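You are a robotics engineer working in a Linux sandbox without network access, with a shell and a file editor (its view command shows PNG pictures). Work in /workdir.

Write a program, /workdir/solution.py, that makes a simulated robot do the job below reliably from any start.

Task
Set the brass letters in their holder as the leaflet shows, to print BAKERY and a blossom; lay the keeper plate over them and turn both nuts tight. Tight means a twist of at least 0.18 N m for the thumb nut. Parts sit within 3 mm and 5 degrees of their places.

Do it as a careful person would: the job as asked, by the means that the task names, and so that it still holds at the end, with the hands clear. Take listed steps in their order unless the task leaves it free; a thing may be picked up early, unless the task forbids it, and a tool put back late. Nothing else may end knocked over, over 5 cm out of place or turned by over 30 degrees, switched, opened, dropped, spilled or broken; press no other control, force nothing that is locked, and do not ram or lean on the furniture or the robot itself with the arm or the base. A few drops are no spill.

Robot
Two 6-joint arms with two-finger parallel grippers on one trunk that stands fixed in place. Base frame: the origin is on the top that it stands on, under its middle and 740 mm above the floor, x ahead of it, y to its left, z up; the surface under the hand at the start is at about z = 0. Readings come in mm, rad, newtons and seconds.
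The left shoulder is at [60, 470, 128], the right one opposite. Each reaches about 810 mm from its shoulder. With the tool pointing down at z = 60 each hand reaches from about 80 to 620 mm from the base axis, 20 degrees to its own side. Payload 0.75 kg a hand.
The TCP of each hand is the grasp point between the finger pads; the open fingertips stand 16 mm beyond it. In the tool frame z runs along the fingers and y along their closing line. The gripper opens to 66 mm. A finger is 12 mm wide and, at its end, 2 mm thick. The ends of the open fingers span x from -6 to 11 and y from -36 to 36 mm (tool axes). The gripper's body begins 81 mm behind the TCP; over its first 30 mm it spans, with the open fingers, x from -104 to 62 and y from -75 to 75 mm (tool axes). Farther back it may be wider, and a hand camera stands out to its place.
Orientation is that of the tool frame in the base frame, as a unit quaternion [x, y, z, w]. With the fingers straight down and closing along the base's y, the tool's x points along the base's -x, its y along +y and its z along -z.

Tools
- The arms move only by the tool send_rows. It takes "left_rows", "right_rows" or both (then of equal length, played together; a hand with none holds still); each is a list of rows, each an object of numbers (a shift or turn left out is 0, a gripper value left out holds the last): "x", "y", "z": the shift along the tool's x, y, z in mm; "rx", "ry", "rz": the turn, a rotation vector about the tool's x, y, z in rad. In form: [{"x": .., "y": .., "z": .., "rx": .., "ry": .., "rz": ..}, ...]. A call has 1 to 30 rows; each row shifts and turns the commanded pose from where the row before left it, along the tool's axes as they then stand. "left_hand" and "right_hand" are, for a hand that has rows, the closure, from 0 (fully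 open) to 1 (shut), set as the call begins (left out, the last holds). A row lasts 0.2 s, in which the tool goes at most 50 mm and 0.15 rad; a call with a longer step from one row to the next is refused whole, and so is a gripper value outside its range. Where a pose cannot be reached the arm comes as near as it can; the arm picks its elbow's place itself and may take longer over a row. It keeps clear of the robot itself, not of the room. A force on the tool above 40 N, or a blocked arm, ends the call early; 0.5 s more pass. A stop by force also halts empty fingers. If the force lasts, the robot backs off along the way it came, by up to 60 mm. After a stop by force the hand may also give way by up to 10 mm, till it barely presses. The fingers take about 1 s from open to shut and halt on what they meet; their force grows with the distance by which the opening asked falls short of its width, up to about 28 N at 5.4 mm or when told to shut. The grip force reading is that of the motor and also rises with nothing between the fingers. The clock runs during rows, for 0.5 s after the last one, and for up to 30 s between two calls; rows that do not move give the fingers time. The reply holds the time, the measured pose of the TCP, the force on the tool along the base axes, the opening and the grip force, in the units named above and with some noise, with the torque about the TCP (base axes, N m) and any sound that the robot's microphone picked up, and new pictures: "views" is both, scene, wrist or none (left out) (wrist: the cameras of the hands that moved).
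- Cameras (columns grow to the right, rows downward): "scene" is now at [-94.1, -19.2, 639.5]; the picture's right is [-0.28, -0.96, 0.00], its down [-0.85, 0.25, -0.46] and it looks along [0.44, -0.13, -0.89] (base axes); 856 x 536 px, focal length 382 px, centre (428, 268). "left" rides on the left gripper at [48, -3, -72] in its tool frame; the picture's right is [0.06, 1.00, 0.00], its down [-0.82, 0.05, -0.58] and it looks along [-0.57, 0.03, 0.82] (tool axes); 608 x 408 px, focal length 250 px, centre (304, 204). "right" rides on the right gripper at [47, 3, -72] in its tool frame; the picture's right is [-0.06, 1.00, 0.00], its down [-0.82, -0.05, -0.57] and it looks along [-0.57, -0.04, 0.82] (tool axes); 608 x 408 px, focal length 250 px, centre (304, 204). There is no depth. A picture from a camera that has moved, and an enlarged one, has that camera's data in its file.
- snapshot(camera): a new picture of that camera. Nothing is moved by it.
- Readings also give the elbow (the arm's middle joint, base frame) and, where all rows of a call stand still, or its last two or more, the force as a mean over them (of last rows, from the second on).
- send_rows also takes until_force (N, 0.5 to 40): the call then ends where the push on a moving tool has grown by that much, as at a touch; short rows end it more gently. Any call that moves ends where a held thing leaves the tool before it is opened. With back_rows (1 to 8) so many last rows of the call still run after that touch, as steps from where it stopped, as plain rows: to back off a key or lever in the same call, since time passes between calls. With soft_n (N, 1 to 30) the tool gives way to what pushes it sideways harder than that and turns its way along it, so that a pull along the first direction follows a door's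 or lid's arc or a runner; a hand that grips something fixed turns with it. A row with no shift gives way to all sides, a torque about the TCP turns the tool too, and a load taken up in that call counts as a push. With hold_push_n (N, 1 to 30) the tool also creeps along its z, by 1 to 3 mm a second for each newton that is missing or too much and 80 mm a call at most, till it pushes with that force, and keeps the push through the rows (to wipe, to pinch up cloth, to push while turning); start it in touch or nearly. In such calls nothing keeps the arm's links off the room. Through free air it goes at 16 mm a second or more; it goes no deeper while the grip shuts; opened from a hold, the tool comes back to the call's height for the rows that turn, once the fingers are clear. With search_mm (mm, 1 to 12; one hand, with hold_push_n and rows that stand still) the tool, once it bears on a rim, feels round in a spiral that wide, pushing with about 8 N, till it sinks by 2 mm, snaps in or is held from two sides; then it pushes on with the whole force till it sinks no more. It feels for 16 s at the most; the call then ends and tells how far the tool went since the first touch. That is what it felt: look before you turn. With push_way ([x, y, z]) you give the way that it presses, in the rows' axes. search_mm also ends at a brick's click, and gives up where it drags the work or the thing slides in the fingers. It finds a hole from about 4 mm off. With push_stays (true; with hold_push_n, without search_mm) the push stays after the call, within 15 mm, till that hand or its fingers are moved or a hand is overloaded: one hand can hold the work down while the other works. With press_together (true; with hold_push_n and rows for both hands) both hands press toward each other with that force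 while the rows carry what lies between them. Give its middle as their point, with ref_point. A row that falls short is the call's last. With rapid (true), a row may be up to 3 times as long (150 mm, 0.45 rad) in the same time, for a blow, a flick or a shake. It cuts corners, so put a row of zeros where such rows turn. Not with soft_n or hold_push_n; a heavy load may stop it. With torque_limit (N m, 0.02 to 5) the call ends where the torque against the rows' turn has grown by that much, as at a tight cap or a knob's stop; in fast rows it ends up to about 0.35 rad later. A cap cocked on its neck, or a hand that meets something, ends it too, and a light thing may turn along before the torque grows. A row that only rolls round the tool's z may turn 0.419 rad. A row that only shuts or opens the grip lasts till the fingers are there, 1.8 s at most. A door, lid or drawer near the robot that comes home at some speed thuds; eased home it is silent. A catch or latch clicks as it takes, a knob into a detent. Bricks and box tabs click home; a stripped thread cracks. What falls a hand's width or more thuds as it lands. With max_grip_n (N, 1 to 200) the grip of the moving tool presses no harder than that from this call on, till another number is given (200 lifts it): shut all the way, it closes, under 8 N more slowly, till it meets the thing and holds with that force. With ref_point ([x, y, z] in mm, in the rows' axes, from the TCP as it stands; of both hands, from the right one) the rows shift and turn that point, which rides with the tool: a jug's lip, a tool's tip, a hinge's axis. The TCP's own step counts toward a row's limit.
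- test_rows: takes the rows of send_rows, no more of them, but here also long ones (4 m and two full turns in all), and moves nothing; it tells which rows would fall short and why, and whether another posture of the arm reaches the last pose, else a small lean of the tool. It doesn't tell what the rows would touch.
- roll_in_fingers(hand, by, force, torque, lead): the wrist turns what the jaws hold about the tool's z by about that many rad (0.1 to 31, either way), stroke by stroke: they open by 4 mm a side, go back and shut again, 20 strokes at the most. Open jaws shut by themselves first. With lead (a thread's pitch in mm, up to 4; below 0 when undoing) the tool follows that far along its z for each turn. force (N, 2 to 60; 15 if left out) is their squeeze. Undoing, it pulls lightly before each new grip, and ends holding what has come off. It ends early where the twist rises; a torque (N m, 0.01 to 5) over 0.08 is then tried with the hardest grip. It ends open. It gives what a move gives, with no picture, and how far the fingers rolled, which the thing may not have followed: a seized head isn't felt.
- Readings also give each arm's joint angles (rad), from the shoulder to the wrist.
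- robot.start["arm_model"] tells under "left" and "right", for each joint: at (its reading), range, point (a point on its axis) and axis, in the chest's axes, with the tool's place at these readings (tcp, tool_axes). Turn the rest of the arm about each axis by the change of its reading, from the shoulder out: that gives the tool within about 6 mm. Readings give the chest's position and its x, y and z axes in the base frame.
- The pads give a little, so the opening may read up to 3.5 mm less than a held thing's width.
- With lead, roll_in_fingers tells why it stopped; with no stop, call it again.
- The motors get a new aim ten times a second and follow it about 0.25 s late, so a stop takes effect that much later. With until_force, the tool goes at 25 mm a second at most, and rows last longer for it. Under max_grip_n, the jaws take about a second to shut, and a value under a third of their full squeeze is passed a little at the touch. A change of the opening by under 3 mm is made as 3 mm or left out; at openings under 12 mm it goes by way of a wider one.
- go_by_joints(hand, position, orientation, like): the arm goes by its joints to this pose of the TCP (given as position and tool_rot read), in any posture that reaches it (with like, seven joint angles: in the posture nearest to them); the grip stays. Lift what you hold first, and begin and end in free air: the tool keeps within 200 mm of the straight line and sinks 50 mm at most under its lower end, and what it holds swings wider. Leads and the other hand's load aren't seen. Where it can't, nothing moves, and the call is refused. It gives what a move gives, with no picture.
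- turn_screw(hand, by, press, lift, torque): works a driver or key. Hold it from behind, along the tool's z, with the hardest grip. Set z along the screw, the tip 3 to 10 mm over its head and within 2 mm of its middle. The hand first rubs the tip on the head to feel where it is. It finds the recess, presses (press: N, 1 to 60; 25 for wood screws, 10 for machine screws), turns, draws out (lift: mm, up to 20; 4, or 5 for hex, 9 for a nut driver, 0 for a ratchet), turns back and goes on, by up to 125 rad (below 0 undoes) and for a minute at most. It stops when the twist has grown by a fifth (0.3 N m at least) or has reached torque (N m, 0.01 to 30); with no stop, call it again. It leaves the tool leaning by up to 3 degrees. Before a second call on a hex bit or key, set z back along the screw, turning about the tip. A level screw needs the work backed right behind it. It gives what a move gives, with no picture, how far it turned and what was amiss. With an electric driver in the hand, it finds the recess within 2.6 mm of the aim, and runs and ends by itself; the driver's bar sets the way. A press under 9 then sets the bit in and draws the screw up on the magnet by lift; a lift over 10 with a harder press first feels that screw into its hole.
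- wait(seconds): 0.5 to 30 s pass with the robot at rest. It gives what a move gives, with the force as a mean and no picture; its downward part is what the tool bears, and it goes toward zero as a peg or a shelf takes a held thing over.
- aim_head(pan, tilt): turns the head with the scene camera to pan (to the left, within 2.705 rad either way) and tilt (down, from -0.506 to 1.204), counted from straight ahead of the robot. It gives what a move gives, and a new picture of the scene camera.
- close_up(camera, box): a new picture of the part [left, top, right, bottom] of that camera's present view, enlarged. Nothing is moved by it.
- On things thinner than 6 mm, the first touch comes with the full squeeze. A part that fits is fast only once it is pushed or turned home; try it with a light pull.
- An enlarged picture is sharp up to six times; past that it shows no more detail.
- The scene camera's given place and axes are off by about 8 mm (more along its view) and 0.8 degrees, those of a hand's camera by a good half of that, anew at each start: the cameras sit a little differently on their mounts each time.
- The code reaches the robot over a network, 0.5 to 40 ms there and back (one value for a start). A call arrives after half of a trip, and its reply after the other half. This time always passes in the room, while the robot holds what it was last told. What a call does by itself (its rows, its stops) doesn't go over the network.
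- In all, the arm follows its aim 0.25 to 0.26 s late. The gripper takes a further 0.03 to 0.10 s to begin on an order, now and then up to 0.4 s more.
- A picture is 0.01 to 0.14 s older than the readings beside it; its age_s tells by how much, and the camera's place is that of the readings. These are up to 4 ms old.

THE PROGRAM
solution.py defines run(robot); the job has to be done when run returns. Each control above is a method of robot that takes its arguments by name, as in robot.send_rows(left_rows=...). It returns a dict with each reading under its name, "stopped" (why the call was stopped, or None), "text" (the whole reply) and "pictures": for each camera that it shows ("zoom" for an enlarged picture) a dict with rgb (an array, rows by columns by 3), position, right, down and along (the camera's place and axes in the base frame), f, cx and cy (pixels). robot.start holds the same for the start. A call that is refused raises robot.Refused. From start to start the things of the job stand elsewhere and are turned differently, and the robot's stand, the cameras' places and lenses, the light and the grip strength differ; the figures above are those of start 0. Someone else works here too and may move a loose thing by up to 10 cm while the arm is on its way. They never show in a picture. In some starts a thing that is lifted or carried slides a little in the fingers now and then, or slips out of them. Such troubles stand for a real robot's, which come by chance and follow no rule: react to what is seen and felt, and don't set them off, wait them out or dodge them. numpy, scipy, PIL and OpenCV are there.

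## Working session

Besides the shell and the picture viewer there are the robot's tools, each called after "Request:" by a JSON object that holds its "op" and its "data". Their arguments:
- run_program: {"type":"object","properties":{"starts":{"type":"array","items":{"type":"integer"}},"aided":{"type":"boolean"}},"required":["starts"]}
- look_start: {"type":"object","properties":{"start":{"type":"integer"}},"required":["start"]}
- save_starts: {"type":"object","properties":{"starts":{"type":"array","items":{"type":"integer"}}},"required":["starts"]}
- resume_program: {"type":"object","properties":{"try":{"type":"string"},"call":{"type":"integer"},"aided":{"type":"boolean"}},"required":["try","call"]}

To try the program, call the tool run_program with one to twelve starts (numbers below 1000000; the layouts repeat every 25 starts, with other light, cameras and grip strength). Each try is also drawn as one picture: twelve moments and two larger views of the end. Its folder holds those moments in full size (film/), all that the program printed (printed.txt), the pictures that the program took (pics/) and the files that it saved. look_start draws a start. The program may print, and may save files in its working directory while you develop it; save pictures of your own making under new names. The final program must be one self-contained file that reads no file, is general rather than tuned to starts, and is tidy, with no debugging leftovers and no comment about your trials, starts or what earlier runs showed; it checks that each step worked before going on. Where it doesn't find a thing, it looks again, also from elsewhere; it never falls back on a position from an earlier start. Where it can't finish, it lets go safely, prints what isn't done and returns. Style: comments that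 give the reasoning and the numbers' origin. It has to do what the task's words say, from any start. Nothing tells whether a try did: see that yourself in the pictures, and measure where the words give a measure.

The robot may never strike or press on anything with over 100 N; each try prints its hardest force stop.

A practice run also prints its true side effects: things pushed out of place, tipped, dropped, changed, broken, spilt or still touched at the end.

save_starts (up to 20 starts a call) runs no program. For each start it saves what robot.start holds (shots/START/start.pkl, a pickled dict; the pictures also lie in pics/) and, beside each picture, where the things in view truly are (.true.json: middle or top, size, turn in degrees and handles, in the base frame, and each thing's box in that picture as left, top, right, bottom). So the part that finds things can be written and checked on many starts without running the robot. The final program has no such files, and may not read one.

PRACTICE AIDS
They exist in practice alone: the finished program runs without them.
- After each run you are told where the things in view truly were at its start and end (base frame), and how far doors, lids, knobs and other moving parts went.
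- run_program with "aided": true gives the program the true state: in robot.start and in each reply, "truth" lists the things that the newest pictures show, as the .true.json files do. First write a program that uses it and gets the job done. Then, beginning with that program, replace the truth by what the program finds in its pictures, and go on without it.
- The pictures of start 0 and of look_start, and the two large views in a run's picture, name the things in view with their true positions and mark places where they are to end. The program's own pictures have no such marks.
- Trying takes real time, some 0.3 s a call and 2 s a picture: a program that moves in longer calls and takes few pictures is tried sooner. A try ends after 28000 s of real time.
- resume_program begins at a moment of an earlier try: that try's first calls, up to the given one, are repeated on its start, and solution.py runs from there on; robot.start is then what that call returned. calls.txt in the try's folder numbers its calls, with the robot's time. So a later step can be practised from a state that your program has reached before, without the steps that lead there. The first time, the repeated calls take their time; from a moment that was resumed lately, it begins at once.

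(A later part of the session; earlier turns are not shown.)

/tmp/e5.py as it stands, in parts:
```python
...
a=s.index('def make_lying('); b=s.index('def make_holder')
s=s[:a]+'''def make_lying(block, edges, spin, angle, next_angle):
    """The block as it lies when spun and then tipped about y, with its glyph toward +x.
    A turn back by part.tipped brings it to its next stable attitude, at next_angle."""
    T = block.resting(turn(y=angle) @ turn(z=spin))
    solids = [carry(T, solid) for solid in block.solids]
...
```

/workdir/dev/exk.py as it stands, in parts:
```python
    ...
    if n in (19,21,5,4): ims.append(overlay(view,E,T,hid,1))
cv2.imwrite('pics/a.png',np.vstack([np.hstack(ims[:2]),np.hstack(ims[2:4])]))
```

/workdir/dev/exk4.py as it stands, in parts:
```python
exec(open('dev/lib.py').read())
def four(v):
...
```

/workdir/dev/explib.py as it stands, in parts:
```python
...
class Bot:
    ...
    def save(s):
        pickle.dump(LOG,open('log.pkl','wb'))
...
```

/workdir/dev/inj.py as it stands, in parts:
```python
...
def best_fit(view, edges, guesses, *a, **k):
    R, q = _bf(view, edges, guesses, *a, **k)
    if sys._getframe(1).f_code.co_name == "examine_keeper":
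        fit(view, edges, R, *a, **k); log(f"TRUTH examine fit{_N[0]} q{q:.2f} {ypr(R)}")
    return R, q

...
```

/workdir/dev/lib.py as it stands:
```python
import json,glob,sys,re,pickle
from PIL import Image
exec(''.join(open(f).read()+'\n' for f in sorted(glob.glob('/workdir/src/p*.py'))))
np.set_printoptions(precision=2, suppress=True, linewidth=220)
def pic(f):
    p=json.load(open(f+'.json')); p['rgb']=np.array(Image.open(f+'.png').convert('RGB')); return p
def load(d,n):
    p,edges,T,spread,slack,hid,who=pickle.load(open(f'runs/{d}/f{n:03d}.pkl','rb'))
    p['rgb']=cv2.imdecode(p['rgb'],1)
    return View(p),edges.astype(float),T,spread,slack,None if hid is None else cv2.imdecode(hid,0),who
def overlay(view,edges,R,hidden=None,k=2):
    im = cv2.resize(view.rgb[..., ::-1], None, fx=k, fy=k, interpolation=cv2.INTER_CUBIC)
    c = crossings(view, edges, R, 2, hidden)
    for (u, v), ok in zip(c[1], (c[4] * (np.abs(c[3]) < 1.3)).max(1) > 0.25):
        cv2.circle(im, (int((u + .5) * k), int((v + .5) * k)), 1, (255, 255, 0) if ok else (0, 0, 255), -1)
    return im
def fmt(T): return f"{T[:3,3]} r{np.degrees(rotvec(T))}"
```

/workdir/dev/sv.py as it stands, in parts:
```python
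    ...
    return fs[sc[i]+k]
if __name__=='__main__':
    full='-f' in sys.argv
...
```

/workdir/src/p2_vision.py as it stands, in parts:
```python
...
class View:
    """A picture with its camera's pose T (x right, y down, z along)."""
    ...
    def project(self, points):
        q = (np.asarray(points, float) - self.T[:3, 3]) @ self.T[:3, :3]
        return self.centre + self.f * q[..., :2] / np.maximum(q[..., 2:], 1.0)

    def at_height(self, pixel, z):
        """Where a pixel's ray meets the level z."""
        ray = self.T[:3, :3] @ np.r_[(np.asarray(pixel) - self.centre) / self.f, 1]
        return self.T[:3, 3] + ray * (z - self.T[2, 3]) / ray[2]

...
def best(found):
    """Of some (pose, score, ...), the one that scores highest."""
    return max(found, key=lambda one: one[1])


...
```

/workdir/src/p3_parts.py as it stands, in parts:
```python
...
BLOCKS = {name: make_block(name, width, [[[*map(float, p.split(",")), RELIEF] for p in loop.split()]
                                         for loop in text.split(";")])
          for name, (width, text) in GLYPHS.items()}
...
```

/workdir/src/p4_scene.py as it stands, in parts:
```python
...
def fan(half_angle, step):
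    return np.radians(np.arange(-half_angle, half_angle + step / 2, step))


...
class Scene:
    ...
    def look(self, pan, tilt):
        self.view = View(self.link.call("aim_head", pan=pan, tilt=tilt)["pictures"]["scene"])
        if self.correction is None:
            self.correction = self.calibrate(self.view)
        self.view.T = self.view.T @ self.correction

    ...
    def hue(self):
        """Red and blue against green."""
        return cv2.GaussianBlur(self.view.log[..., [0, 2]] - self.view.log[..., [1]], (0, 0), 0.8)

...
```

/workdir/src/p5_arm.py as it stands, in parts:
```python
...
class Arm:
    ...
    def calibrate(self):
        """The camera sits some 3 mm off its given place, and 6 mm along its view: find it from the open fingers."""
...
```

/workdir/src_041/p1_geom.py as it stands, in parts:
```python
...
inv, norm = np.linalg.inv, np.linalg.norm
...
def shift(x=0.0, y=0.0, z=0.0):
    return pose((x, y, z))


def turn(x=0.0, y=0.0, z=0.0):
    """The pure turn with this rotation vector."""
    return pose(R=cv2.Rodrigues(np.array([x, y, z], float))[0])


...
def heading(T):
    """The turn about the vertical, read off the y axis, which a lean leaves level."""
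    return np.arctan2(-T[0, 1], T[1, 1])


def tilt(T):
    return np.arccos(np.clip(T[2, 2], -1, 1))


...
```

```bash
cd /workdir && cat > dev/exb.py <<'E'
exec(open('dev/lib.py').read())
def zooms(d,p,after,n=60):
    """the zoom picture (6x) that shows p nearest its middle, after this call"""
    fs=sorted(glob.glob(f'runs/{d}/pics/*.json'),key=lambda f:int(f.split('/')[-1].split('_')[0]))
    fs=[f[:-5] for f in fs if 'true' not in f]
    sc=[f for f in fs if f.endswith('scene')]
    v0=View(pic(sc[1])); C=Scene.calibrate(v0)
    k=fs.index(sc[after]); v=View(pic(fs[k])); v.T=v.T@C
    out=[]
    for f in fs[k+1:k+n]:
        if not f.endswith('zoom'): break
        j=json.load(open(f+'.json'))
        if j['f']<v.f*5: continue
        z=View(pic(f),v.T); out.append((norm(z.project(p)-(z.width/2,z.height/2)),f,z))
    return v,min(out,key=lambda o:o[0])
def scenes_after(d,call):
    return sum(1 for l in open(f'runs/{d}/calls.txt') if 'aim_head' in l and int(l.split()[0])<=call)
CASES=[('050_start0',(218,-232,15),425,'R'),('050_start1',(160,-100,28),138,'A'),('050_start3',(110,-155,16),180,'A')]
if __name__=='__main__':
  ims=[]
  for d,p,call,name in CASES:
    for k in (0,1):
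        v,(e,f,z)=zooms(d,np.array(p,float),scenes_after(d,call)+k)
        print(d,k,round(e),f[-12:])
        if e<150: break
    u,w=z.project(np.array(p,float)).astype(int)
    ims.append(cv2.resize(cv2.getRectSubPix(z.rgb,(260,260),(float(u),float(w))),None,fx=1.6,fy=1.6))
  Image.fromarray(np.hstack(ims)).save('pics/a.png')
E
python3 dev/exb.py
```

```text
050_start0 0 21 ics/462_zoom
050_start1 0 300 ics/160_zoom
050_start1 1 626 ics/189_zoom
050_start3 0 22 ics/203_zoom
```

View /workdir/pics/a.png

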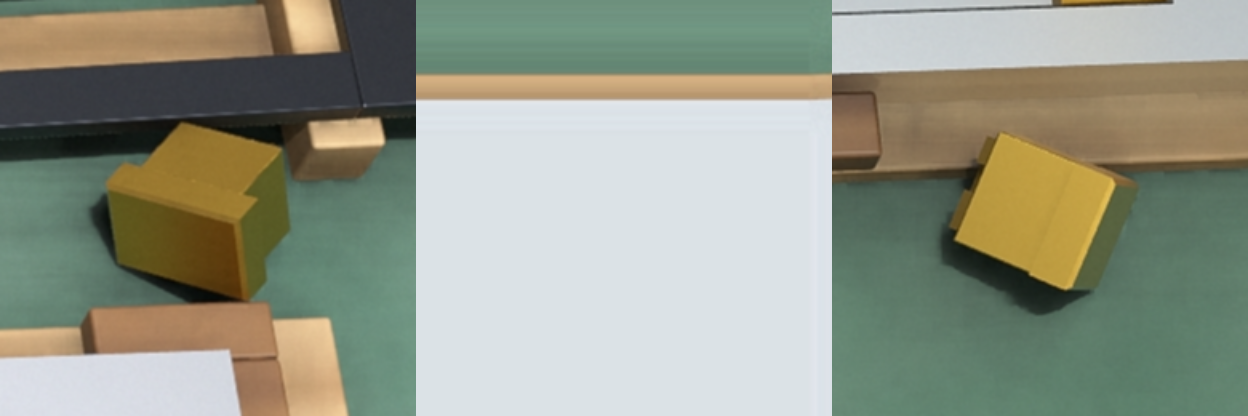

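```bash
cd /workdir && cat > dev/exb2.py <<'E'
exec(open('dev/exb.py').read().split("if __name__")[0])
ims=[]
import time
for d,p,call,name in CASES:
    v,(e,f,z)=zooms(d,np.array(p,float),scenes_after(d,call))
    u,w=v.project(np.array(p,float)).astype(int)
    sc=Scene(None); sc.view=v
    if e>100:
        ims.append(cv2.resize(cv2.getRectSubPix(v.rgb,(70,70),(float(u),float(w))),(416,416),interpolation=cv2.INTER_CUBIC)[...,::-1]); print(sc.hue()[w-6:w+7:3,u-6:u+7:3,1]); continue
    blob=shift(*v.at_height(v.project(np.array(p,float)),10)[:2])@shift(2,-2)
    guesses = [blob @ shift(x, y) @ turn(z=a) for x in (-4, 0, 4) for y in (-4, 0, 4) for a in fan(170, 20)]
    for spread in ([4, 4, 1e-3, 1e-5, 1e-5, 0.2],[4,4,1e-3,0.1,0.1,0.2]):
        t0=time.time(); r=[(*best_fit(z,part.edges,guesses,spread,2),part) for part in BLOCKS[name].lying]
        print(d,[(round(q,2),round(np.degrees(tilt(T))),round(np.degrees(heading(T)))) for T,q,_ in r],round(time.time()-t0))
    T,q,part=best(r); u,w=z.project(np.array(p,float))
    ims.append(cv2.resize(cv2.getRectSubPix(overlay(z,part.edges,T,None,2),(416,416),(2*u,2*w)),(416,416)))
cv2.imwrite('pics/a.png',np.hstack(ims))
E
python3 dev/exb2.py
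```

```text
050_start0 [(0.32, 0, 159), (0.32, 0, 58), (0.34, 0, 69)] 9
050_start0 [(0.58, 10, -24), (0.49, 10, 53), (0.51, 7, -113)] 8
[[ 0.   -0.01 -0.01 -0.    0.01]
 [-0.03 -0.   -0.   -0.   -0.01]
 [-0.01 -0.   -0.   -0.01 -0.05]
 [-0.06 -0.01 -0.01 -0.07 -0.08]
 [-0.   -0.01 -0.06 -0.13 -0.  ]]
050_start3 [(0.44, 0, 151), (0.51, 0, 151), (0.54, 0, -29)] 8
050_start3 [(0.65, 8, 151), (0.57, 8, 154), (0.55, 9, -119)] 9
```

View /workdir/pics/a.png

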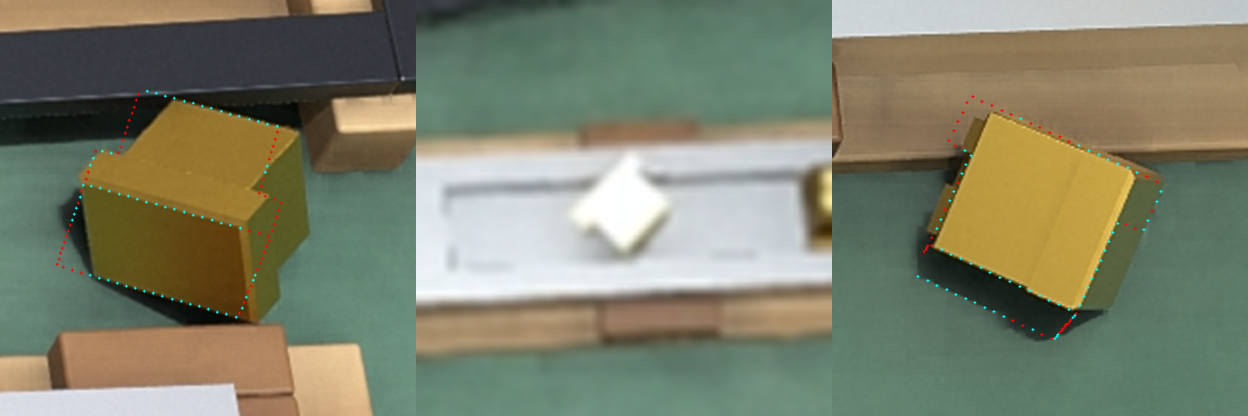

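```bash
cd /workdir && awk -F'[][ ]' '$2>=771' runs/050_start4/log.txt | grep "PICK\|PUT\|TROUBLE\|NUT\|reply\|TRUTH\|grip" | sed 's/  */ /g; s/tilt\[-\?0\. -\?0\.\]//' | awk '!/grip/{g=0;print;next} {if(g++<1)print}' | cut -c1-210 | head -44
```

```text
 TRUTH plan [('B', 19), ('A', 35), ('K', 59), ('E', 15), ('R', 18), ('Y', 41), ('blossom', 4), ('nut', 11), ('nut', 19)]
[771 t1240] TRUTH [187.0, 93.0, 5.0] y-57.0 t0; [181.0, -93.0, 5.0] y-59.0 t0
[777 t1240] PICK right nut [181.4 -93.4 0. ] h-30.8  hold [-1.5 0. 19.5] r[-0. 0. 0.]
[789 t1264] fit152 check_grip q0.96 d [-0.2 0. 0.2] r[ 0.1 -0. 0. ]
[790 t1267] NUT DROP nut at [ 109.3 -133. 64.8]
[791 t1269] TROUBLE dropped
[795 t1278] TRUTH [187.0, 93.0, 5.0] y-57.0 t0; [106.0, -135.0, 38.0] y-141.0 t38
[802 t1278] PICK left nut [187.2 93. 0. ] h-105.7 tilt[ 0. -0.] hold [-1.5 0. 19.5] r[-0. 0. 0.]
[812 t1300] fit155 check_grip q0.91 d [-0.2 -0.1 -0. ] r[-0. 0.1 0. ]
[812 t1300] PUT left [285. 15. 0.] h-0.0 
[831 t1327] PICK right nut [284.8 15.1 0. ] h-135.7 tilt[ 0. -0.] hold [-1.5 0. 19.5] r[-0. 0. 0.]
[843 t1351] fit158 check_grip q1.00 d [0.3 0.1 0.1] r[ 0.1 0.1 -0. ]
[850 t1360] NUT tip [103.8 0.1 13.1]
[852 t1362] fit163 check_grip q0.88 d [ 0.2 -0.1 0.5] r[-0.2 0.9 -0. ]
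[876 t1386] NUT catch False
[878 t1389] fit177 check_grip q0.63 d [ 2.7 -0.2 4.2] r[-0.1 0.4 0. ]
[893 t1405] NUT catch False
[893 t1405] TROUBLE the nut has tilted in the fingers
[894 t1406] PUT right [284.5 15.5 -0. ] h-135.7 
[907 t1427] PICK right nut [285.9 13.6 0. ] h-135.2 tilt[ 0. -0.] hold [-1.5 0. 19.5] r[-0. 0. 0.]
[918 t1449] fit185 check_grip q1.00 d [ 0.5 0.1 -0. ] r[0.1 0. 0. ]
[925 t1458] NUT tip [103.1 0.2 13.1]
[927 t1460] fit190 check_grip q0.99 d [-0. 0. -0.] r[ 0.2 0.1 -0. ]
[947 t1480] NUT catch False
[949 t1483] fit200 check_grip q0.67 d [ 3.2 -0.3 4.8] r[ 0.2 0.6 -0. ]
[963 t1497] NUT catch False
[965 t1500] fit204 check_grip q0.54 d [ 3.3 -0.2 7.9] r[-0. 0.3 0. ]
[995 t1530] NUT catch False
[995 t1530] TROUBLE the nut has tilted in the fingers
[996 t1531] PUT right [285.6 14. -0.4] h-135.2 
[997 t1536] reply send_rows {} | right hand out of reach, approached as far as the arm can: row 16 (row 16: joint 5 at its end (1 is at the shoulder); short by 28.0 mm and 0.0 rad) right joints allow a turn abo
[997 t1536] TROUBLE the right arm can't reach there
[1000 t1539] PUT right [285.6 14. -0.4] h-135.2 
[1001 t1542] reply send_rows {} | right hand out of reach, approached as far as the arm can: row 7 (row 7: joint 5 at its end (1 is at the shoulder); short by 21.0 mm and 0.0 rad) right joints allow a turn abou
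[1001 t1542] TROUBLE the right arm can't reach there
[1004 t1546] PUT right [285.6 14. -0.4] h-135.2 
[1005 t1549] reply send_rows {} | right hand out of reach, approached as far as the arm can: row 7 (row 7: the arm is stretched; short by 24.0 mm and 0.0 rad) right joints allow a turn about the tool's z of: [2
[1005 t1549] TROUBLE the right arm can't reach there
[1008 t1552] PUT right [285.6 14. -0.4] h-135.2 
[1009 t1555] reply send_rows {} | right hand out of reach, approached as far as the arm can: row 7 (row 7: joint 5 at its end (1 is at the shoulder); short by 27.0 mm and 0.0 rad) right joints allow a turn abou
[1009 t1555] TROUBLE the right arm can't reach there
[1012 t1558] PUT right [285.6 14. -0.4] h-135.2 
[1013 t1561] reply send_rows {} | right hand out of reach, approached as far as the arm can: row 7 (row 7: the arm is stretched; short by 25.0 mm and 0.0 rad) right joints allow a turn about the tool's z of: [2
[1013 t1561] TROUBLE the right arm can't reach there
```

```bash
cd /workdir && wc -l src/*.py && cat src/p4_scene.py
```

```text
    7 src/p0_head.py
   82 src/p1_geom.py
  166 src/p2_vision.py
  167 src/p3_parts.py
  250 src/p4_scene.py
  262 src/p5_arm.py
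  537 src/p6_job.py
 1471 total
# ---------------------------------------------------------------------------
# The survey with the head camera
# ---------------------------------------------------------------------------

class Trouble(Exception):
    """A check failed: let go safely, look at the table again and carry on."""


class Shortfall(Trouble):
    """A pose was out of the arm's reach."""


class Link:
    """The robot, with its newest readings."""

    def __init__(self, robot):
        self.robot, self.readings = robot, dict(robot.start)

    def call(self, name, **arguments):
        reply = getattr(self.robot, name)(**arguments)
        self.readings.update(reply)
        return reply

    def close_up(self, camera, whole, point, zoom):
        """An enlarged view round a point; whole is that camera's plain view."""
        full = np.array([whole.width, whole.height])
        corner = np.clip(whole.project(point) - full / zoom / 2, 0, full - full / zoom)
        box = [float(v) for v in (*corner, *(corner + full / zoom))]
        return View(self.call("close_up", camera=camera, box=box)["pictures"]["zoom"], whole.T)


class Thing:
    """Something loose: its part (None if unknown), its pose, and where its blob showed."""

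    def __init__(self, part, T, blob):
        self.part, self.T, self.blob = part, T, blob


# The robot's own base plates and mast foot, by which the camera's mounting is corrected.
RIM = np.array([(-55, 415.5, 0), (-28, 415.5, 0), (18, 369.4, 0), (104, 369.4, 0), (166, 432.8, 0), (166, 520, 0)])
PLATES = np.r_[edge(RIM[::-1], DARK, 3, closed=False), edge(RIM * (1, -1, 1), DARK, 3, closed=False)]
MAST_FOOT = edge(oval(50, 50, 41, 32)[np.arange(-10, 11)], GREY_ON_TABLE, 3, closed=False)
LEAFLET_FOOT = edge([(210, 0, 0), (-210, 0, 0)], BRIGHT, 3, closed=False)
HEAD_POSES = [(-0.05, 1.2), (0.6, 1.2), (-0.7, 1.2), (0.0, 0.9)]  # the first shows the whole table
ACROSS = turn(z=-np.pi / 2)             # x to the robot's right, y ahead
LEVEL = [10, 10, 1e-3, 1e-5, 1e-5, 0.1]  # spread of a fit for what lies flat at a known height


def fan(half_angle, step):
    return np.radians(np.arange(-half_angle, half_angle + step / 2, step))


def slot(seated, part):
    """Where the next block belongs in the holder: hard against its neighbour."""
    end = seated[-1][1][0, 3] - seated[-1][0].half[0] if seated else POCKET[0]
    return shift(end - part.half[0], 0, -DEPTH)


class Scene:
    def __init__(self, link):
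        self.link = link
        self.view = self.correction = self.holder = self.leaflet = self.rest = self.keeper = self.cover = None
        self.loose, self.seated, self.nuts, self.covered = [], [], {}, False

    def look(self, pan, tilt):
        self.view = View(self.link.call("aim_head", pan=pan, tilt=tilt)["pictures"]["scene"])
        if self.correction is None:
            self.correction = self.calibrate(self.view)
        self.view.T = self.view.T @ self.correction

    def survey(self):
        for head in HEAD_POSES:
            self.look(*head)
            if self.find_holder() and self.find_keeper():
                self.inspect_holder()
                return self.find_loose()
        raise Trouble("the holder or its keeper is not in sight")

    @staticmethod
    def calibrate(view):
        # The plates are 740 mm apart, so an error in the camera's height has to be searched for too.
        guesses = [search(view, PLATES, shift(z=z), 35, 0.4, fan(3, 0.5))[0] for z in range(-50, 51, 10)]
        # Fitted in the camera's own axes, in which its mounting errors are given.
        edges, spread = placed(inv(view.T), np.r_[PLATES, MAST_FOOT]), [8, 8, 12, 0.015, 0.015, 0.015]
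        T, quality = best_fit(view, edges, [T @ view.T for T in guesses], spread, 6, prior=view.T)
        if quality < 0.6:
            raise Trouble("the robot's base is not in sight")
        return inv(T) @ view.T

    def zoom(self, T, zoom):
        return self.link.close_up("scene", self.view, T[:3, 3], zoom)

    def seen_at(self, T, z):
        """Where the thing is that shows at T, if its height is z."""
        return pose(self.view.at_height(self.view.project(T[:3, 3]), z), T[:3, :3])

    def find_holder(self):
        if self.holder is None:
            middle = shift(250, -60) @ ACROSS
            self.leaflet = search(self.view, LEAFLET_FOOT, middle @ shift(y=150), (260, 150), 0.4, fan(35, 1))[0]
            holder, score = search(self.view, HOLDER.mark, raised(middle, HOLDER_TOP), (260, 220), 0.4, fan(88, 2))
            self.holder = holder if score > 0.6 else None
        return self.holder is not None

    def find_keeper(self):
        # If it fell and leans, it shows narrower or wider. The search stops short of the leaflet's pictures of it.
        marks = [placed(np.diag([1, width, 1, 1]), KEEPER.mark) for width in (1, 0.8, 0.6, 1.12)]
        start = shift(215, -60, REST_TOP) @ ACROSS
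        T, score = best([search(self.view, mark, start, (330, 170), 0.4, fan(88, 2)) for mark in marks])
        if score < 0.4:
            return False
        view = self.zoom(T, 1600 / self.view.f)
        T = search(view, KEEPER.mark, T, 12, 1.2, fan(3, 0.5))[0]
        # It lies on the table, its rest, the holder or the blocks. Its length in the picture tells which.
        heights = 0, REST_TOP, HOLDER_TOP, HOLDER_TOP - DEPTH + RELIEF
        self.keeper = best_fit(view, KEEPER_OUTLINE, [self.seen_at(T, z) for z in heights], LEVEL, 1.5)[0]
        if self.rest is None:
            self.rest = self.keeper
        return True

    def place_keeper(self, T):
        """T tells how the keeper leans, but a hand saw it, which is some millimetres and degrees off."""
        view = self.zoom(T, 1600 / self.view.f)
        found = search(view, KEEPER.mark, T, 14, 1.2, fan(8, 0.5))[0]
        self.keeper = fit(view, KEEPER_OUTLINE, self.seen_at(found, T[2, 3]), [10, 10, 2, 1e-5, 1e-5, 0.1], 1.5)[0]

    def inspect_holder(self):
        """Which blocks are set, and whether keeper and nuts are on."""
        view = self.zoom(self.holder, 1600 / self.view.f)  # takes in some 350 mm
        self.holder = fit(view, HOLDER.mark, self.holder, LEVEL, 3)[0]
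        self.covered = False
        if abs(carry(inv(self.holder), self.keeper[:3, 3])[1]) > 45 or apart(self.keeper, self.holder) > 200:
            self.holder = fit(view, HOLDER.edges, self.holder, LEVEL, 0.7)[0]
        else:
            # A keeper that rides on the blocks would show 5 mm too far ahead.
            keeper = fit(view, KEEPER_OUTLINE, self.seen_at(self.keeper, HOLDER_TOP), LEVEL, 3)[0]
            if norm(carry(keeper, KEEPER.body) - carry(self.holder, KEEPER.body), axis=1).max() < 3:
                self.keeper, self.cover, self.covered = keeper, inv(self.holder) @ keeper, True
            elif len(self.seated) == len(LINE):
                self.nuts = {}
                return                  # it hides the row
        self.seated = []
        for part in LINE:
            T, score = search(view, part.mark, self.holder @ slot(self.seated, part), (6, 4), 2, fan(4, 2))
            T = inv(self.holder) @ fit(view, part.mark, T, LEVEL, 0.5)[0]
            # The camera looks in at a slant, so a block that stands proud shows too far ahead.
            if score < 0.65 or abs(T[1, 3]) > 1.6:
                break
            self.seated.append((part, T))
        self.nuts = {}
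        for x in (STUD, -STUD) if self.covered else ():
            # Slide the outline up the stud to the height at which it fits best.
            T, score = best(search(view, SET_NUT.mark, self.holder @ shift(x, 0, z), 1.5, 2, [0])
                            for z in range(4, 16, 2))
            if score > 0.55:
                self.nuts[x] = fit(view, SET_NUT.mark, T, [0.05, 0.05, 5, 1e-5, 1e-5, 1e-5], 0.7,
                                   prior=self.holder @ shift(x, 0, THICK))[0]

    def blobs(self, mask, known):
        """Places where the mask holds something of a block's size, outside the known bodies."""
        plane, half, scale = shift(185, -60, 10), (300, 480), 0.5
        mask = self.view.flat((mask & (self.view.cover(known) == 0)).astype(np.float32), plane, half, scale)
        spot = cv2.GaussianBlur(mask, (0, 0), 6 * scale) - cv2.GaussianBlur(mask, (0, 0), 18 * scale)
        peaks = np.argwhere((spot == cv2.dilate(spot, np.ones((13, 13)))) & (spot > 0.38))
        return [shift(*(plane[:2, 3] + peak[::-1] / scale - half)) for peak in peaks]

    def hue(self):
        """Red and blue against green."""
        return cv2.GaussianBlur(self.view.log[..., [0, 2]] - self.view.log[..., [1]], (0, 0), 0.8)

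    def table_blobs(self):
        table = np.median(self.view.flat(self.hue(), shift(180), (180, 330), 0.2).reshape(-1, 2), 0)
        known = [carry(self.holder, np.r_[oblong(*HOLDER.half, -HOLDER_TOP), oblong(*HOLDER.half, -10)]),
                 carry(self.keeper, KEEPER.body), carry(self.rest, oblong(75, 28, -5))]
        return self.blobs(norm(self.hue() - table, axis=2) > 0.2, known)

    def brass_blobs(self):
        """Brass has under half as much blue as green; wood has two thirds."""
        known = [carry(self.holder @ T, part.body) for part, T in self.seated]
        return self.blobs(self.hue()[..., 1] < -0.75, known)

    def find_loose(self):
        before, self.loose = self.loose, []
        for blob in self.table_blobs():
            same = [thing for thing in before if apart(thing.blob, blob) < 5]
            self.loose.append(same[0] if same else Thing(*self.identify(blob), blob))

    def identify(self, blob):
        view = self.zoom(blob @ shift(z=10), 6)
        T, score = search(view, NUT.mark, blob, 14, 2, [0])
        if score > 0.5:
            return NUT, fit(view, NUT.edges, T, LEVEL, 0.7)[0]
        found = [(*search(view, part.mark, blob, 14, 2, fan(177, 6)), part) for part in BLOCKS.values()]
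        # Weighted by length, or F would fit on every E and P on every R.
        T, score, part = max(found, key=lambda f: f[1] * np.sqrt(len(f[2].mark)))
        # The blossom looks the same every 60 degrees; its block doesn't.
        spins = fan(60, 60) if part is BLOCKS["blossom"] else [0]
        T, quality = best_fit(view, part.edges, [T @ turn(z=a) for a in spins], LEVEL, 0.7)
        return (part, T) if score > 0.7 and quality > 0.6 else (None, blob)

    def identify_tipped(self, blob, block):
        view = self.zoom(blob @ shift(z=10), 6)
        guesses = [blob @ shift(x, y) @ turn(z=a) for x in (-4, 0, 4) for y in (-4, 0, 4) for a in fan(170, 20)]
        spread = [4, 4, 1e-3, 1e-5, 1e-5, 0.2]
        T, quality, part = best((*best_fit(view, part.edges, guesses, spread, 2), part) for part in block.lying)
        return (part, T) if quality > 0.6 else (None, blob)

    def seek(self, wanted):
        """Look again, also from other sides: it may have fallen, over or onto the holder."""
        for head in HEAD_POSES:
            self.look(*head)
            # A fallen block may mirror the lamp, and then it doesn't look like brass.
            blobs = self.table_blobs()
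            blobs += [blob for blob in self.brass_blobs() if all(apart(blob, other) > 12 for other in blobs)]
            for blob in sorted(blobs, key=lambda blob: apart(blob, self.holder)):
                if (np.abs(carry(inv(self.holder), blob[:3, 3]))[:2] < (PLATE[0], 30)).all():
                    blob = raised(self.seen_at(raised(blob, 10), HOLDER_TOP + 10), -10)
                part, T = self.identify(blob)
                if part is None and wanted.lying:
                    part, T = self.identify_tipped(blob, wanted)
                if part is wanted or part in wanted.lying:
                    self.loose = [thing for thing in self.loose if apart(thing.blob, blob) > 12]
                    self.loose.append(Thing(part, T, blob))
                    return self.loose[-1]
        raise Trouble(f"the {wanted.name} is not in sight")

    def find(self, part):
        found = [thing for thing in self.loose if thing.part is part]
        return min(found, key=lambda thing: thing.T[1, 3]) if found else self.seek(part)

    def obstacles(self, but=None):
        """Boxes (pose of the middle, half sides) with the room to be left round each."""
        boxes = [(shift(z=350), (0, 0, 350), 33 + 6), (shift(), (0, 0, 0), 66)]  # the mast and its foot
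        boxes += [(shift(*shoulder[:2], 60), (0, 0, 60), 85) for shoulder in SHOULDERS.values()]
        # The leaflet is 420 x 282 and leans back by 20 degrees.
        boxes.append((self.leaflet @ turn(x=-0.35) @ shift(0, 20, 141), (210, 20, 141), 15))
        boxes.append((self.holder @ shift(z=-15), (*HOLDER.half, 8), 3))
        boxes.append((self.holder @ shift(z=-10), (PLATE[0], 26, 10), 2))
        boxes += [(self.holder @ shift(x), (13, 13, STUD_TOP + NUT_TOP), 2) for x in (STUD, -STUD)]
        boxes += [(self.holder @ T, (*part.half, part.top), 2) for part, T in self.seated]
        # The rest: two bars, joined by a low strip.
        boxes += [(self.rest @ shift(x, 0, -7), (7, 28, 7), 3) for x in (68, -68)]
        boxes.append((self.rest @ shift(z=-11.5), (68, 10, 2.5), 2))
        if but is None or but.part is not KEEPER:
            boxes.append((self.keeper, (*PLATE, THICK), 3))
        for thing in self.loose:
            if thing is not but:
                part = thing.part or BLOCKS["K"]
                boxes.append((thing.T, (*part.half, part.top), 2))
        return boxes
```

```bash
cd /workdir && cat src/p5_arm.py
```

```text
# ---------------------------------------------------------------------------
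# The arms
# ---------------------------------------------------------------------------

# Links, as in robot.start["arm_model"].
SHOULDERS = {"left": np.array([60, 470, 128.2]), "right": np.array([60, -470, 128.2])}
UPPER_ARM, FOREARM, HAND = np.array([60.0, 0.0, 300.0]), 300.0, 199.7
STRETCH = 585.0                         # from shoulder to wrist, with the elbow still a little bent
OPEN, TIP = 66.0, 16.0                  # the widest opening; fingertips beyond the TCP
PAD = 4.3                               # the pads' middle along the tool's x
DOWN = turn(x=np.pi)                    # the tool upright, its x along a part's x
CRUISE = 90.0                           # TCP height at which a load clears all on the table

# A finger as its camera sees it, measured from its pad: outline, and a body round it.
FINGER_OUTLINE = np.array([(13.2, 15, -9.5), (8.9, 0.4, 16.3), (-0.2, -0.4, 14.3), (-11.2, 3, -8)])
FINGER = np.array([(x, y, z) for xs, ys, z in (((-0.5, 9), (0, 2), 16), ((-12, 13.2), (0, 15), -9),
                                               ((-25, 20), (4, 40), -45)) for x in xs for y in ys])
# The gripper's body from above: rail, camera and the overhang behind.
BODY_OUTLINE = [(25, 75), (57, 20), (57, -20), (25, -75), (-25, -75), (-104, -12), (-104, 12), (-25, 75)]
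GRIPPER = np.concatenate([edge([(x, y, z) for x, y in BODY_OUTLINE], ANY, 12)[:, 0] for z in (-78, -115)])


def forward(side, q):
    upper, fore = turn(z=q[0]) @ turn(y=q[1]), turn(z=q[0]) @ turn(y=q[1] + q[2])
    wrist = SHOULDERS[side] + carry(upper, UPPER_ARM) + FOREARM * fore[:3, 2]
    return shift(*wrist) @ fore @ turn(z=q[3]) @ turn(y=q[4]) @ turn(z=q[5]) @ shift(z=HAND)


def backward(side, T):
    """The six joint angles for a tool pose, elbow up."""
    wrist = T[:3, 3] - HAND * T[:3, 2] - SHOULDERS[side]
    d, a, b = norm(wrist), norm(UPPER_ARM), FOREARM
    line, waist = np.arccos(wrist[2] / d), np.arctan2(wrist[1], wrist[0])
    upper = line - np.arccos(min(1, (a * a + d * d - b * b) / (2 * a * d))) - np.arctan2(UPPER_ARM[0], UPPER_ARM[2])
    fore = line + np.arccos(min(1, (b * b + d * d - a * a) / (2 * b * d)))
    M = (turn(z=waist) @ turn(y=fore)).T @ T
    return np.array([waist, upper, fore - upper, np.arctan2(M[1, 2], M[0, 2]),
                     np.arccos(M[2, 2]), np.arctan2(M[2, 1], -M[2, 0])])


def leeway(side, T):
    """How far (mm, a rad counting as 60) the arm is from its full stretch and its joints' limits."""
    q = backward(side, T)
    stretch = norm(T[:3, 3] - HAND * T[:3, 2] - SHOULDERS[side])
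    return min(STRETCH - stretch, 60 * min(3.0 - q[2], 1.2 - abs(q[3]), q[4] - 0.35, 2.1 - q[4], 2.9 - abs(q[5])))


def fingers(opening):
    one = FINGER + (0, opening / 2, 0)
    return one, one * (1, -1, 1)


def room(points, boxes):
    """The least distance from the points to the boxes, beyond what each wants left free."""
    return min(norm(np.maximum(np.abs(carry(inv(T), points)) - half, 0), axis=1).min() - free
               for T, half, free in boxes)


class Arm:
    def __init__(self, link, side):
        self.link, self.side = link, side
        self.aim = self.reading()       # the commanded pose
        self.lead = np.zeros(6)         # of the aim over the reading, since the last settle()
        self.leads = []                 # the same for each settle() at this place
        self.error = np.zeros(3)        # from where the survey put a part to where the hand found it
        self.bias = np.eye(3)           # from the tool's attitude as read to the true one
        self.eye = View(link.call("snapshot", camera=side)["pictures"][side])
        self.mount = inv(self.aim) @ self.eye.T
        self.load = self.grip = None    # the part in the hand, and its pose in the tool's axes
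        self.source = None              # where it was taken from
        self.shut = self.calibrated = False

    def reading(self):
        readings = self.link.readings
        return pose(readings[self.side + "_position"], Rotation.from_quat(readings[self.side + "_tool_rot"]).as_matrix())

    @property
    def tool(self):
        T = self.reading()
        return pose(T[:3, 3], self.bias @ T[:3, :3])

    @property
    def held(self):
        return self.tool @ self.grip

    @property
    def opening(self):
        return self.link.readings[self.side + "_gripper_width"]

    @property
    def lift(self):
        """The force with which the hand pulls upward."""
        return -self.link.readings[self.side + "_ft_force"][2]

    @property
    def wrist(self):
        """The last joint's roll, clockwise. The left arm's readings are mirrored."""
        return self.link.readings[self.side + "_joint angles"][6] * (1 if self.side == "right" else -1)

    def aim_for(self, T):
        return pose(T[:3, 3] + self.lead[:3], turn(*self.lead[3:])[:3, :3] @ self.bias.T @ T[:3, :3])

    def rows(self, aims, stride, sweep=0.14):
        rows, last = [], self.aim
        for aim in aims:
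            n = int(max(norm((aim - last)[:3, 3]) / stride, norm(rotvec(inv(last) @ aim)) / sweep)) + 1
            for k in range(n):
                step = inv(blend(last, aim, k / n)) @ blend(last, aim, (k + 1) / n)
                rows.append(dict(zip(("x", "y", "z", "rx", "ry", "rz"), map(float, (*step[:3, 3], *rotvec(step))))))
            last = aim
        return rows

    def send(self, rows, **options):
        """Play the rows; True if the torque limit ended them. Any other early end is trouble."""
        for k in range(0, len(rows), 30):
            reply = self.link.call("send_rows", **{self.side + "_rows": rows[k:k + 30]}, **options)
            if reply["stopped"]:
                self.aim = self.reading()
                if "torque grew" in reply["stopped"]:
                    return True
                if "left the tool" in reply["stopped"]:
                    self.load = None
                raise Trouble(f"the {self.side} arm {reply['stopped'].split(';')[0]}")
            if "out of reach" in reply["text"]:
                self.aim = self.reading()
                raise Shortfall(f"the {self.side} arm can't reach there")
        return False

    def command(self, aims, stride, **options):
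        self.send(self.rows(aims, stride), **options)
        self.aim = aims[-1]

    def move(self, path, stride=30):
        self.command([self.aim_for(T) for T in path], stride)

    def outward(self, near, far):
        """The shift that brings the tool between these distances from its shoulder."""
        out = self.tool[:2, 3] - SHOULDERS[self.side][:2]
        return out * (np.clip(norm(out), near, far) / norm(out) - 1)

    def fly(self, path, stride=30):
        """Move through free air. If that falls short, ease the joints so that the next move can begin."""
        try:
            self.move(path, stride)
        except Shortfall:
            self.roll(np.clip(self.wrist, -2.3, 2.3) - self.wrist, 0.3)
            T = self.tool
            easy = shift(*T[:2, 3] + self.outward(220, 480), max(T[2, 3], CRUISE))
            self.move([easy @ turn(z=heading(T @ DOWN)) @ DOWN], 15)
            raise

    def rise(self, by):
        """Straight up; but beside the shoulder, which is wider higher up, a little outward too."""
        self.fly([shift(*np.clip(self.outward(170, np.inf), -12, 12), by) @ self.tool], 15)

    def draw_up(self, by):
        """Lift off something narrow. Shoulder, elbow and wrist reverse, so each is first given twice
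        its friction; else they start one by one and swing the tool 5 mm toward the shoulder."""
        start = forward(self.side, backward(self.side, self.aim) + (0, -0.02, -0.022, 0, 0.017, 0))
        self.command([start, raised(start, by)], 6)

    def settle(self, T):
        """Come to T so that it repeats to half a millimetre. Friction leaves each joint
        up to 0.011 rad short of its aim, so all six back off and come in from one side."""
        if self.leads:
            self.lead = np.mean(self.leads[-4:], 0)
        aim = self.aim_for(T)
        q = backward(self.side, aim)
        back = backward(self.side, raised(aim, 18)) - q
        # The waist swings away from the mast, and the forearm's roll undoes most of that.
        away = np.sign(np.cross(aim[:3, 3] - SHOULDERS[self.side], aim[:3, 3])[2])
        back[[0, 1, 3, 5]] = 0.018 * away, min(back[1], -0.032), -0.035 * away, 0.04
        self.command([forward(self.side, q + back * s) for s in (1, 1, 0.6, 0.3, 0.1, 0, 0)], 20)
        now = self.reading()
        self.lead = np.r_[(self.aim - now)[:3, 3], rotvec(self.aim @ inv(now))]
        self.leads.append(self.lead)

    def set_opening(self, opening):
        self.shut = opening == 0
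        self.command([self.aim] * 6, 1, **{self.side + "_hand": float(np.clip(1 - opening / OPEN, 0, 1))})

    def roll(self, angle, step, torque=None, about=0.0):
        """Turn clockwise about the tool's z, or a parallel at x = about; True if this torque (N m) ended it."""
        n = int(abs(angle) / step) + 1
        options = {"torque_limit": torque} if torque else {}
        options.update({"ref_point": [about, 0.0, 0.0]} if about else {})
        stopped = self.send([{"rz": float(angle / n)}] * n, **options)
        if not stopped:
            self.aim = self.aim @ shift(about) @ turn(z=angle) @ shift(-about)
        return stopped

    def look(self, point, zoom):
        self.eye.T = self.tool @ self.mount
        return self.link.close_up(self.side, self.eye, point, zoom)

    def hidden(self, view, load=True):
        """Mask of what the fingers and their load hide."""
        bodies = [carry(self.tool, finger) for finger in fingers(self.opening)]
        if load and self.load is not None:
            bodies += [carry(self.held, body) for body in self.load.solids]
        return view.cover(bodies)

    def level(self, T, facing=None):
        """T is truly level and, if given, has this heading: the rest is the error of the tool's reading."""
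        fix = turn(z=0 if facing is None else wrap(facing - heading(T))) @ turn(*np.cross(T[:3, 2], UP))
        self.bias = fix[:3, :3] @ self.bias
        tcp = shift(*self.tool[:3, 3])
        return tcp @ fix @ inv(tcp) @ T

    def calibrate(self):
        """The camera sits some 3 mm off its given place, and 6 mm along its view: find it from the open fingers."""
        self.set_opening(OPEN)
        view = self.look(carry(self.tool, (4, 0, 10)), 2.1)
        one = FINGER_OUTLINE + (0, self.opening / 2, 0)
        edges = np.concatenate([edge(line, DARK, step, (0, 0, 0), closed=False)
                                for k, step in enumerate((1, 0.4, 1))
                                for line in (one[k:k + 2][::-1], one[k:k + 2] * (1, -1, 1))])
        # Fitted in the camera's own axes, from guesses that cover three times its usual error.
        edges, spread = placed(inv(self.mount), edges), [4, 4, 8, 0.008, 0.008, 0.008]
        offsets = itertools.product(range(-9, 10, 3), range(-9, 10, 3), range(-20, 21, 5))
        T, quality = best_fit(view, edges, [view.T @ shift(*at) for at in offsets], spread, 1.5, prior=view.T)
        if quality > 0.6:
            self.mount, self.calibrated = self.mount @ inv(T) @ view.T, True

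    def route(self, goal, leaflet):
        """The way to the goal: up, out into the open, round the mast, in and down."""
        def clear(T):
            p = T[:3, 3].copy()
            p[2] = max(p[2], CRUISE)
            # The gripper sweeps 106 mm as it turns; the leaflet's face is 55 mm back at its height.
            x, y, _ = carry(inv(leaflet), p)
            p -= leaflet[:3, 1] * np.clip(min(y + 80, 340 - abs(x)), 0, None)
            for _ in range(10):
                for centre, radius in ((SHOULDERS[self.side][:2], 210), (np.zeros(2), 165)):
                    p[:2] = centre + (p[:2] - centre) * max(1, radius / norm(p[:2] - centre))
                wrist = p - HAND * T[:3, 2] - SHOULDERS[self.side]
                p[:2] -= wrist[:2] * max(0, 1 - np.sqrt((STRETCH - 10) ** 2 - wrist[2] ** 2) / norm(wrist[:2]))
            return pose(p, T[:3, :3])

        def facing(T):
            return turn(z=np.arctan2(*(T[:2, 3] - SHOULDERS[self.side][:2])[::-1]))

        start = self.tool
        a, b = clear(start), clear(goal)
        # The wrist can't roll through its stop, where the tool's x faces away from the shoulder.
        rolls = [np.pi - wrist + wrap(heading(T @ DOWN) - heading(facing(T)) + wrist - np.pi)
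                 for T, wrist in ((a, self.wrist), (b, backward(self.side, goal)[5]))]
        leans = [turn(z=-heading(T @ DOWN)) @ pose(R=T[:3, :3]) for T in (a, b)]
        middle = []
        for s in np.linspace(0, 1, 2 + int(max(apart(a, b) / 40, abs(rolls[1] - rolls[0]) / 0.14))):
            at = shift(*(a + (b - a) * s)[:3, 3])
            middle.append(clear(at @ facing(at) @ turn(z=rolls[0] + (rolls[1] - rolls[0]) * s) @ blend(*leans, s)))
        return [raised(start, a[2, 3] - start[2, 3]), *middle, raised(goal, b[2, 3] - goal[2, 3]), goal]

    def reaches(self, goal, leaflet, play):
        """Ask the robot, which guards its own body, about the way there and play mm round the goal."""
        path = self.route(goal, leaflet)
        path = path[1:-3:len(path) // 20 + 1] + path[-3:]
        path += [shift(x * play, y * play, -play / 2) @ goal @ turn(z=(x + y) * play / 140)
                 for x, y in ((1, 0), (0, 1), (-1, 0), (0, -1))]
        rows = self.rows([self.aim_for(T) for T in path], 4000, np.pi)
        return "fall short" not in self.link.call("test_rows", **{self.side + "_rows": rows})["text"]
```

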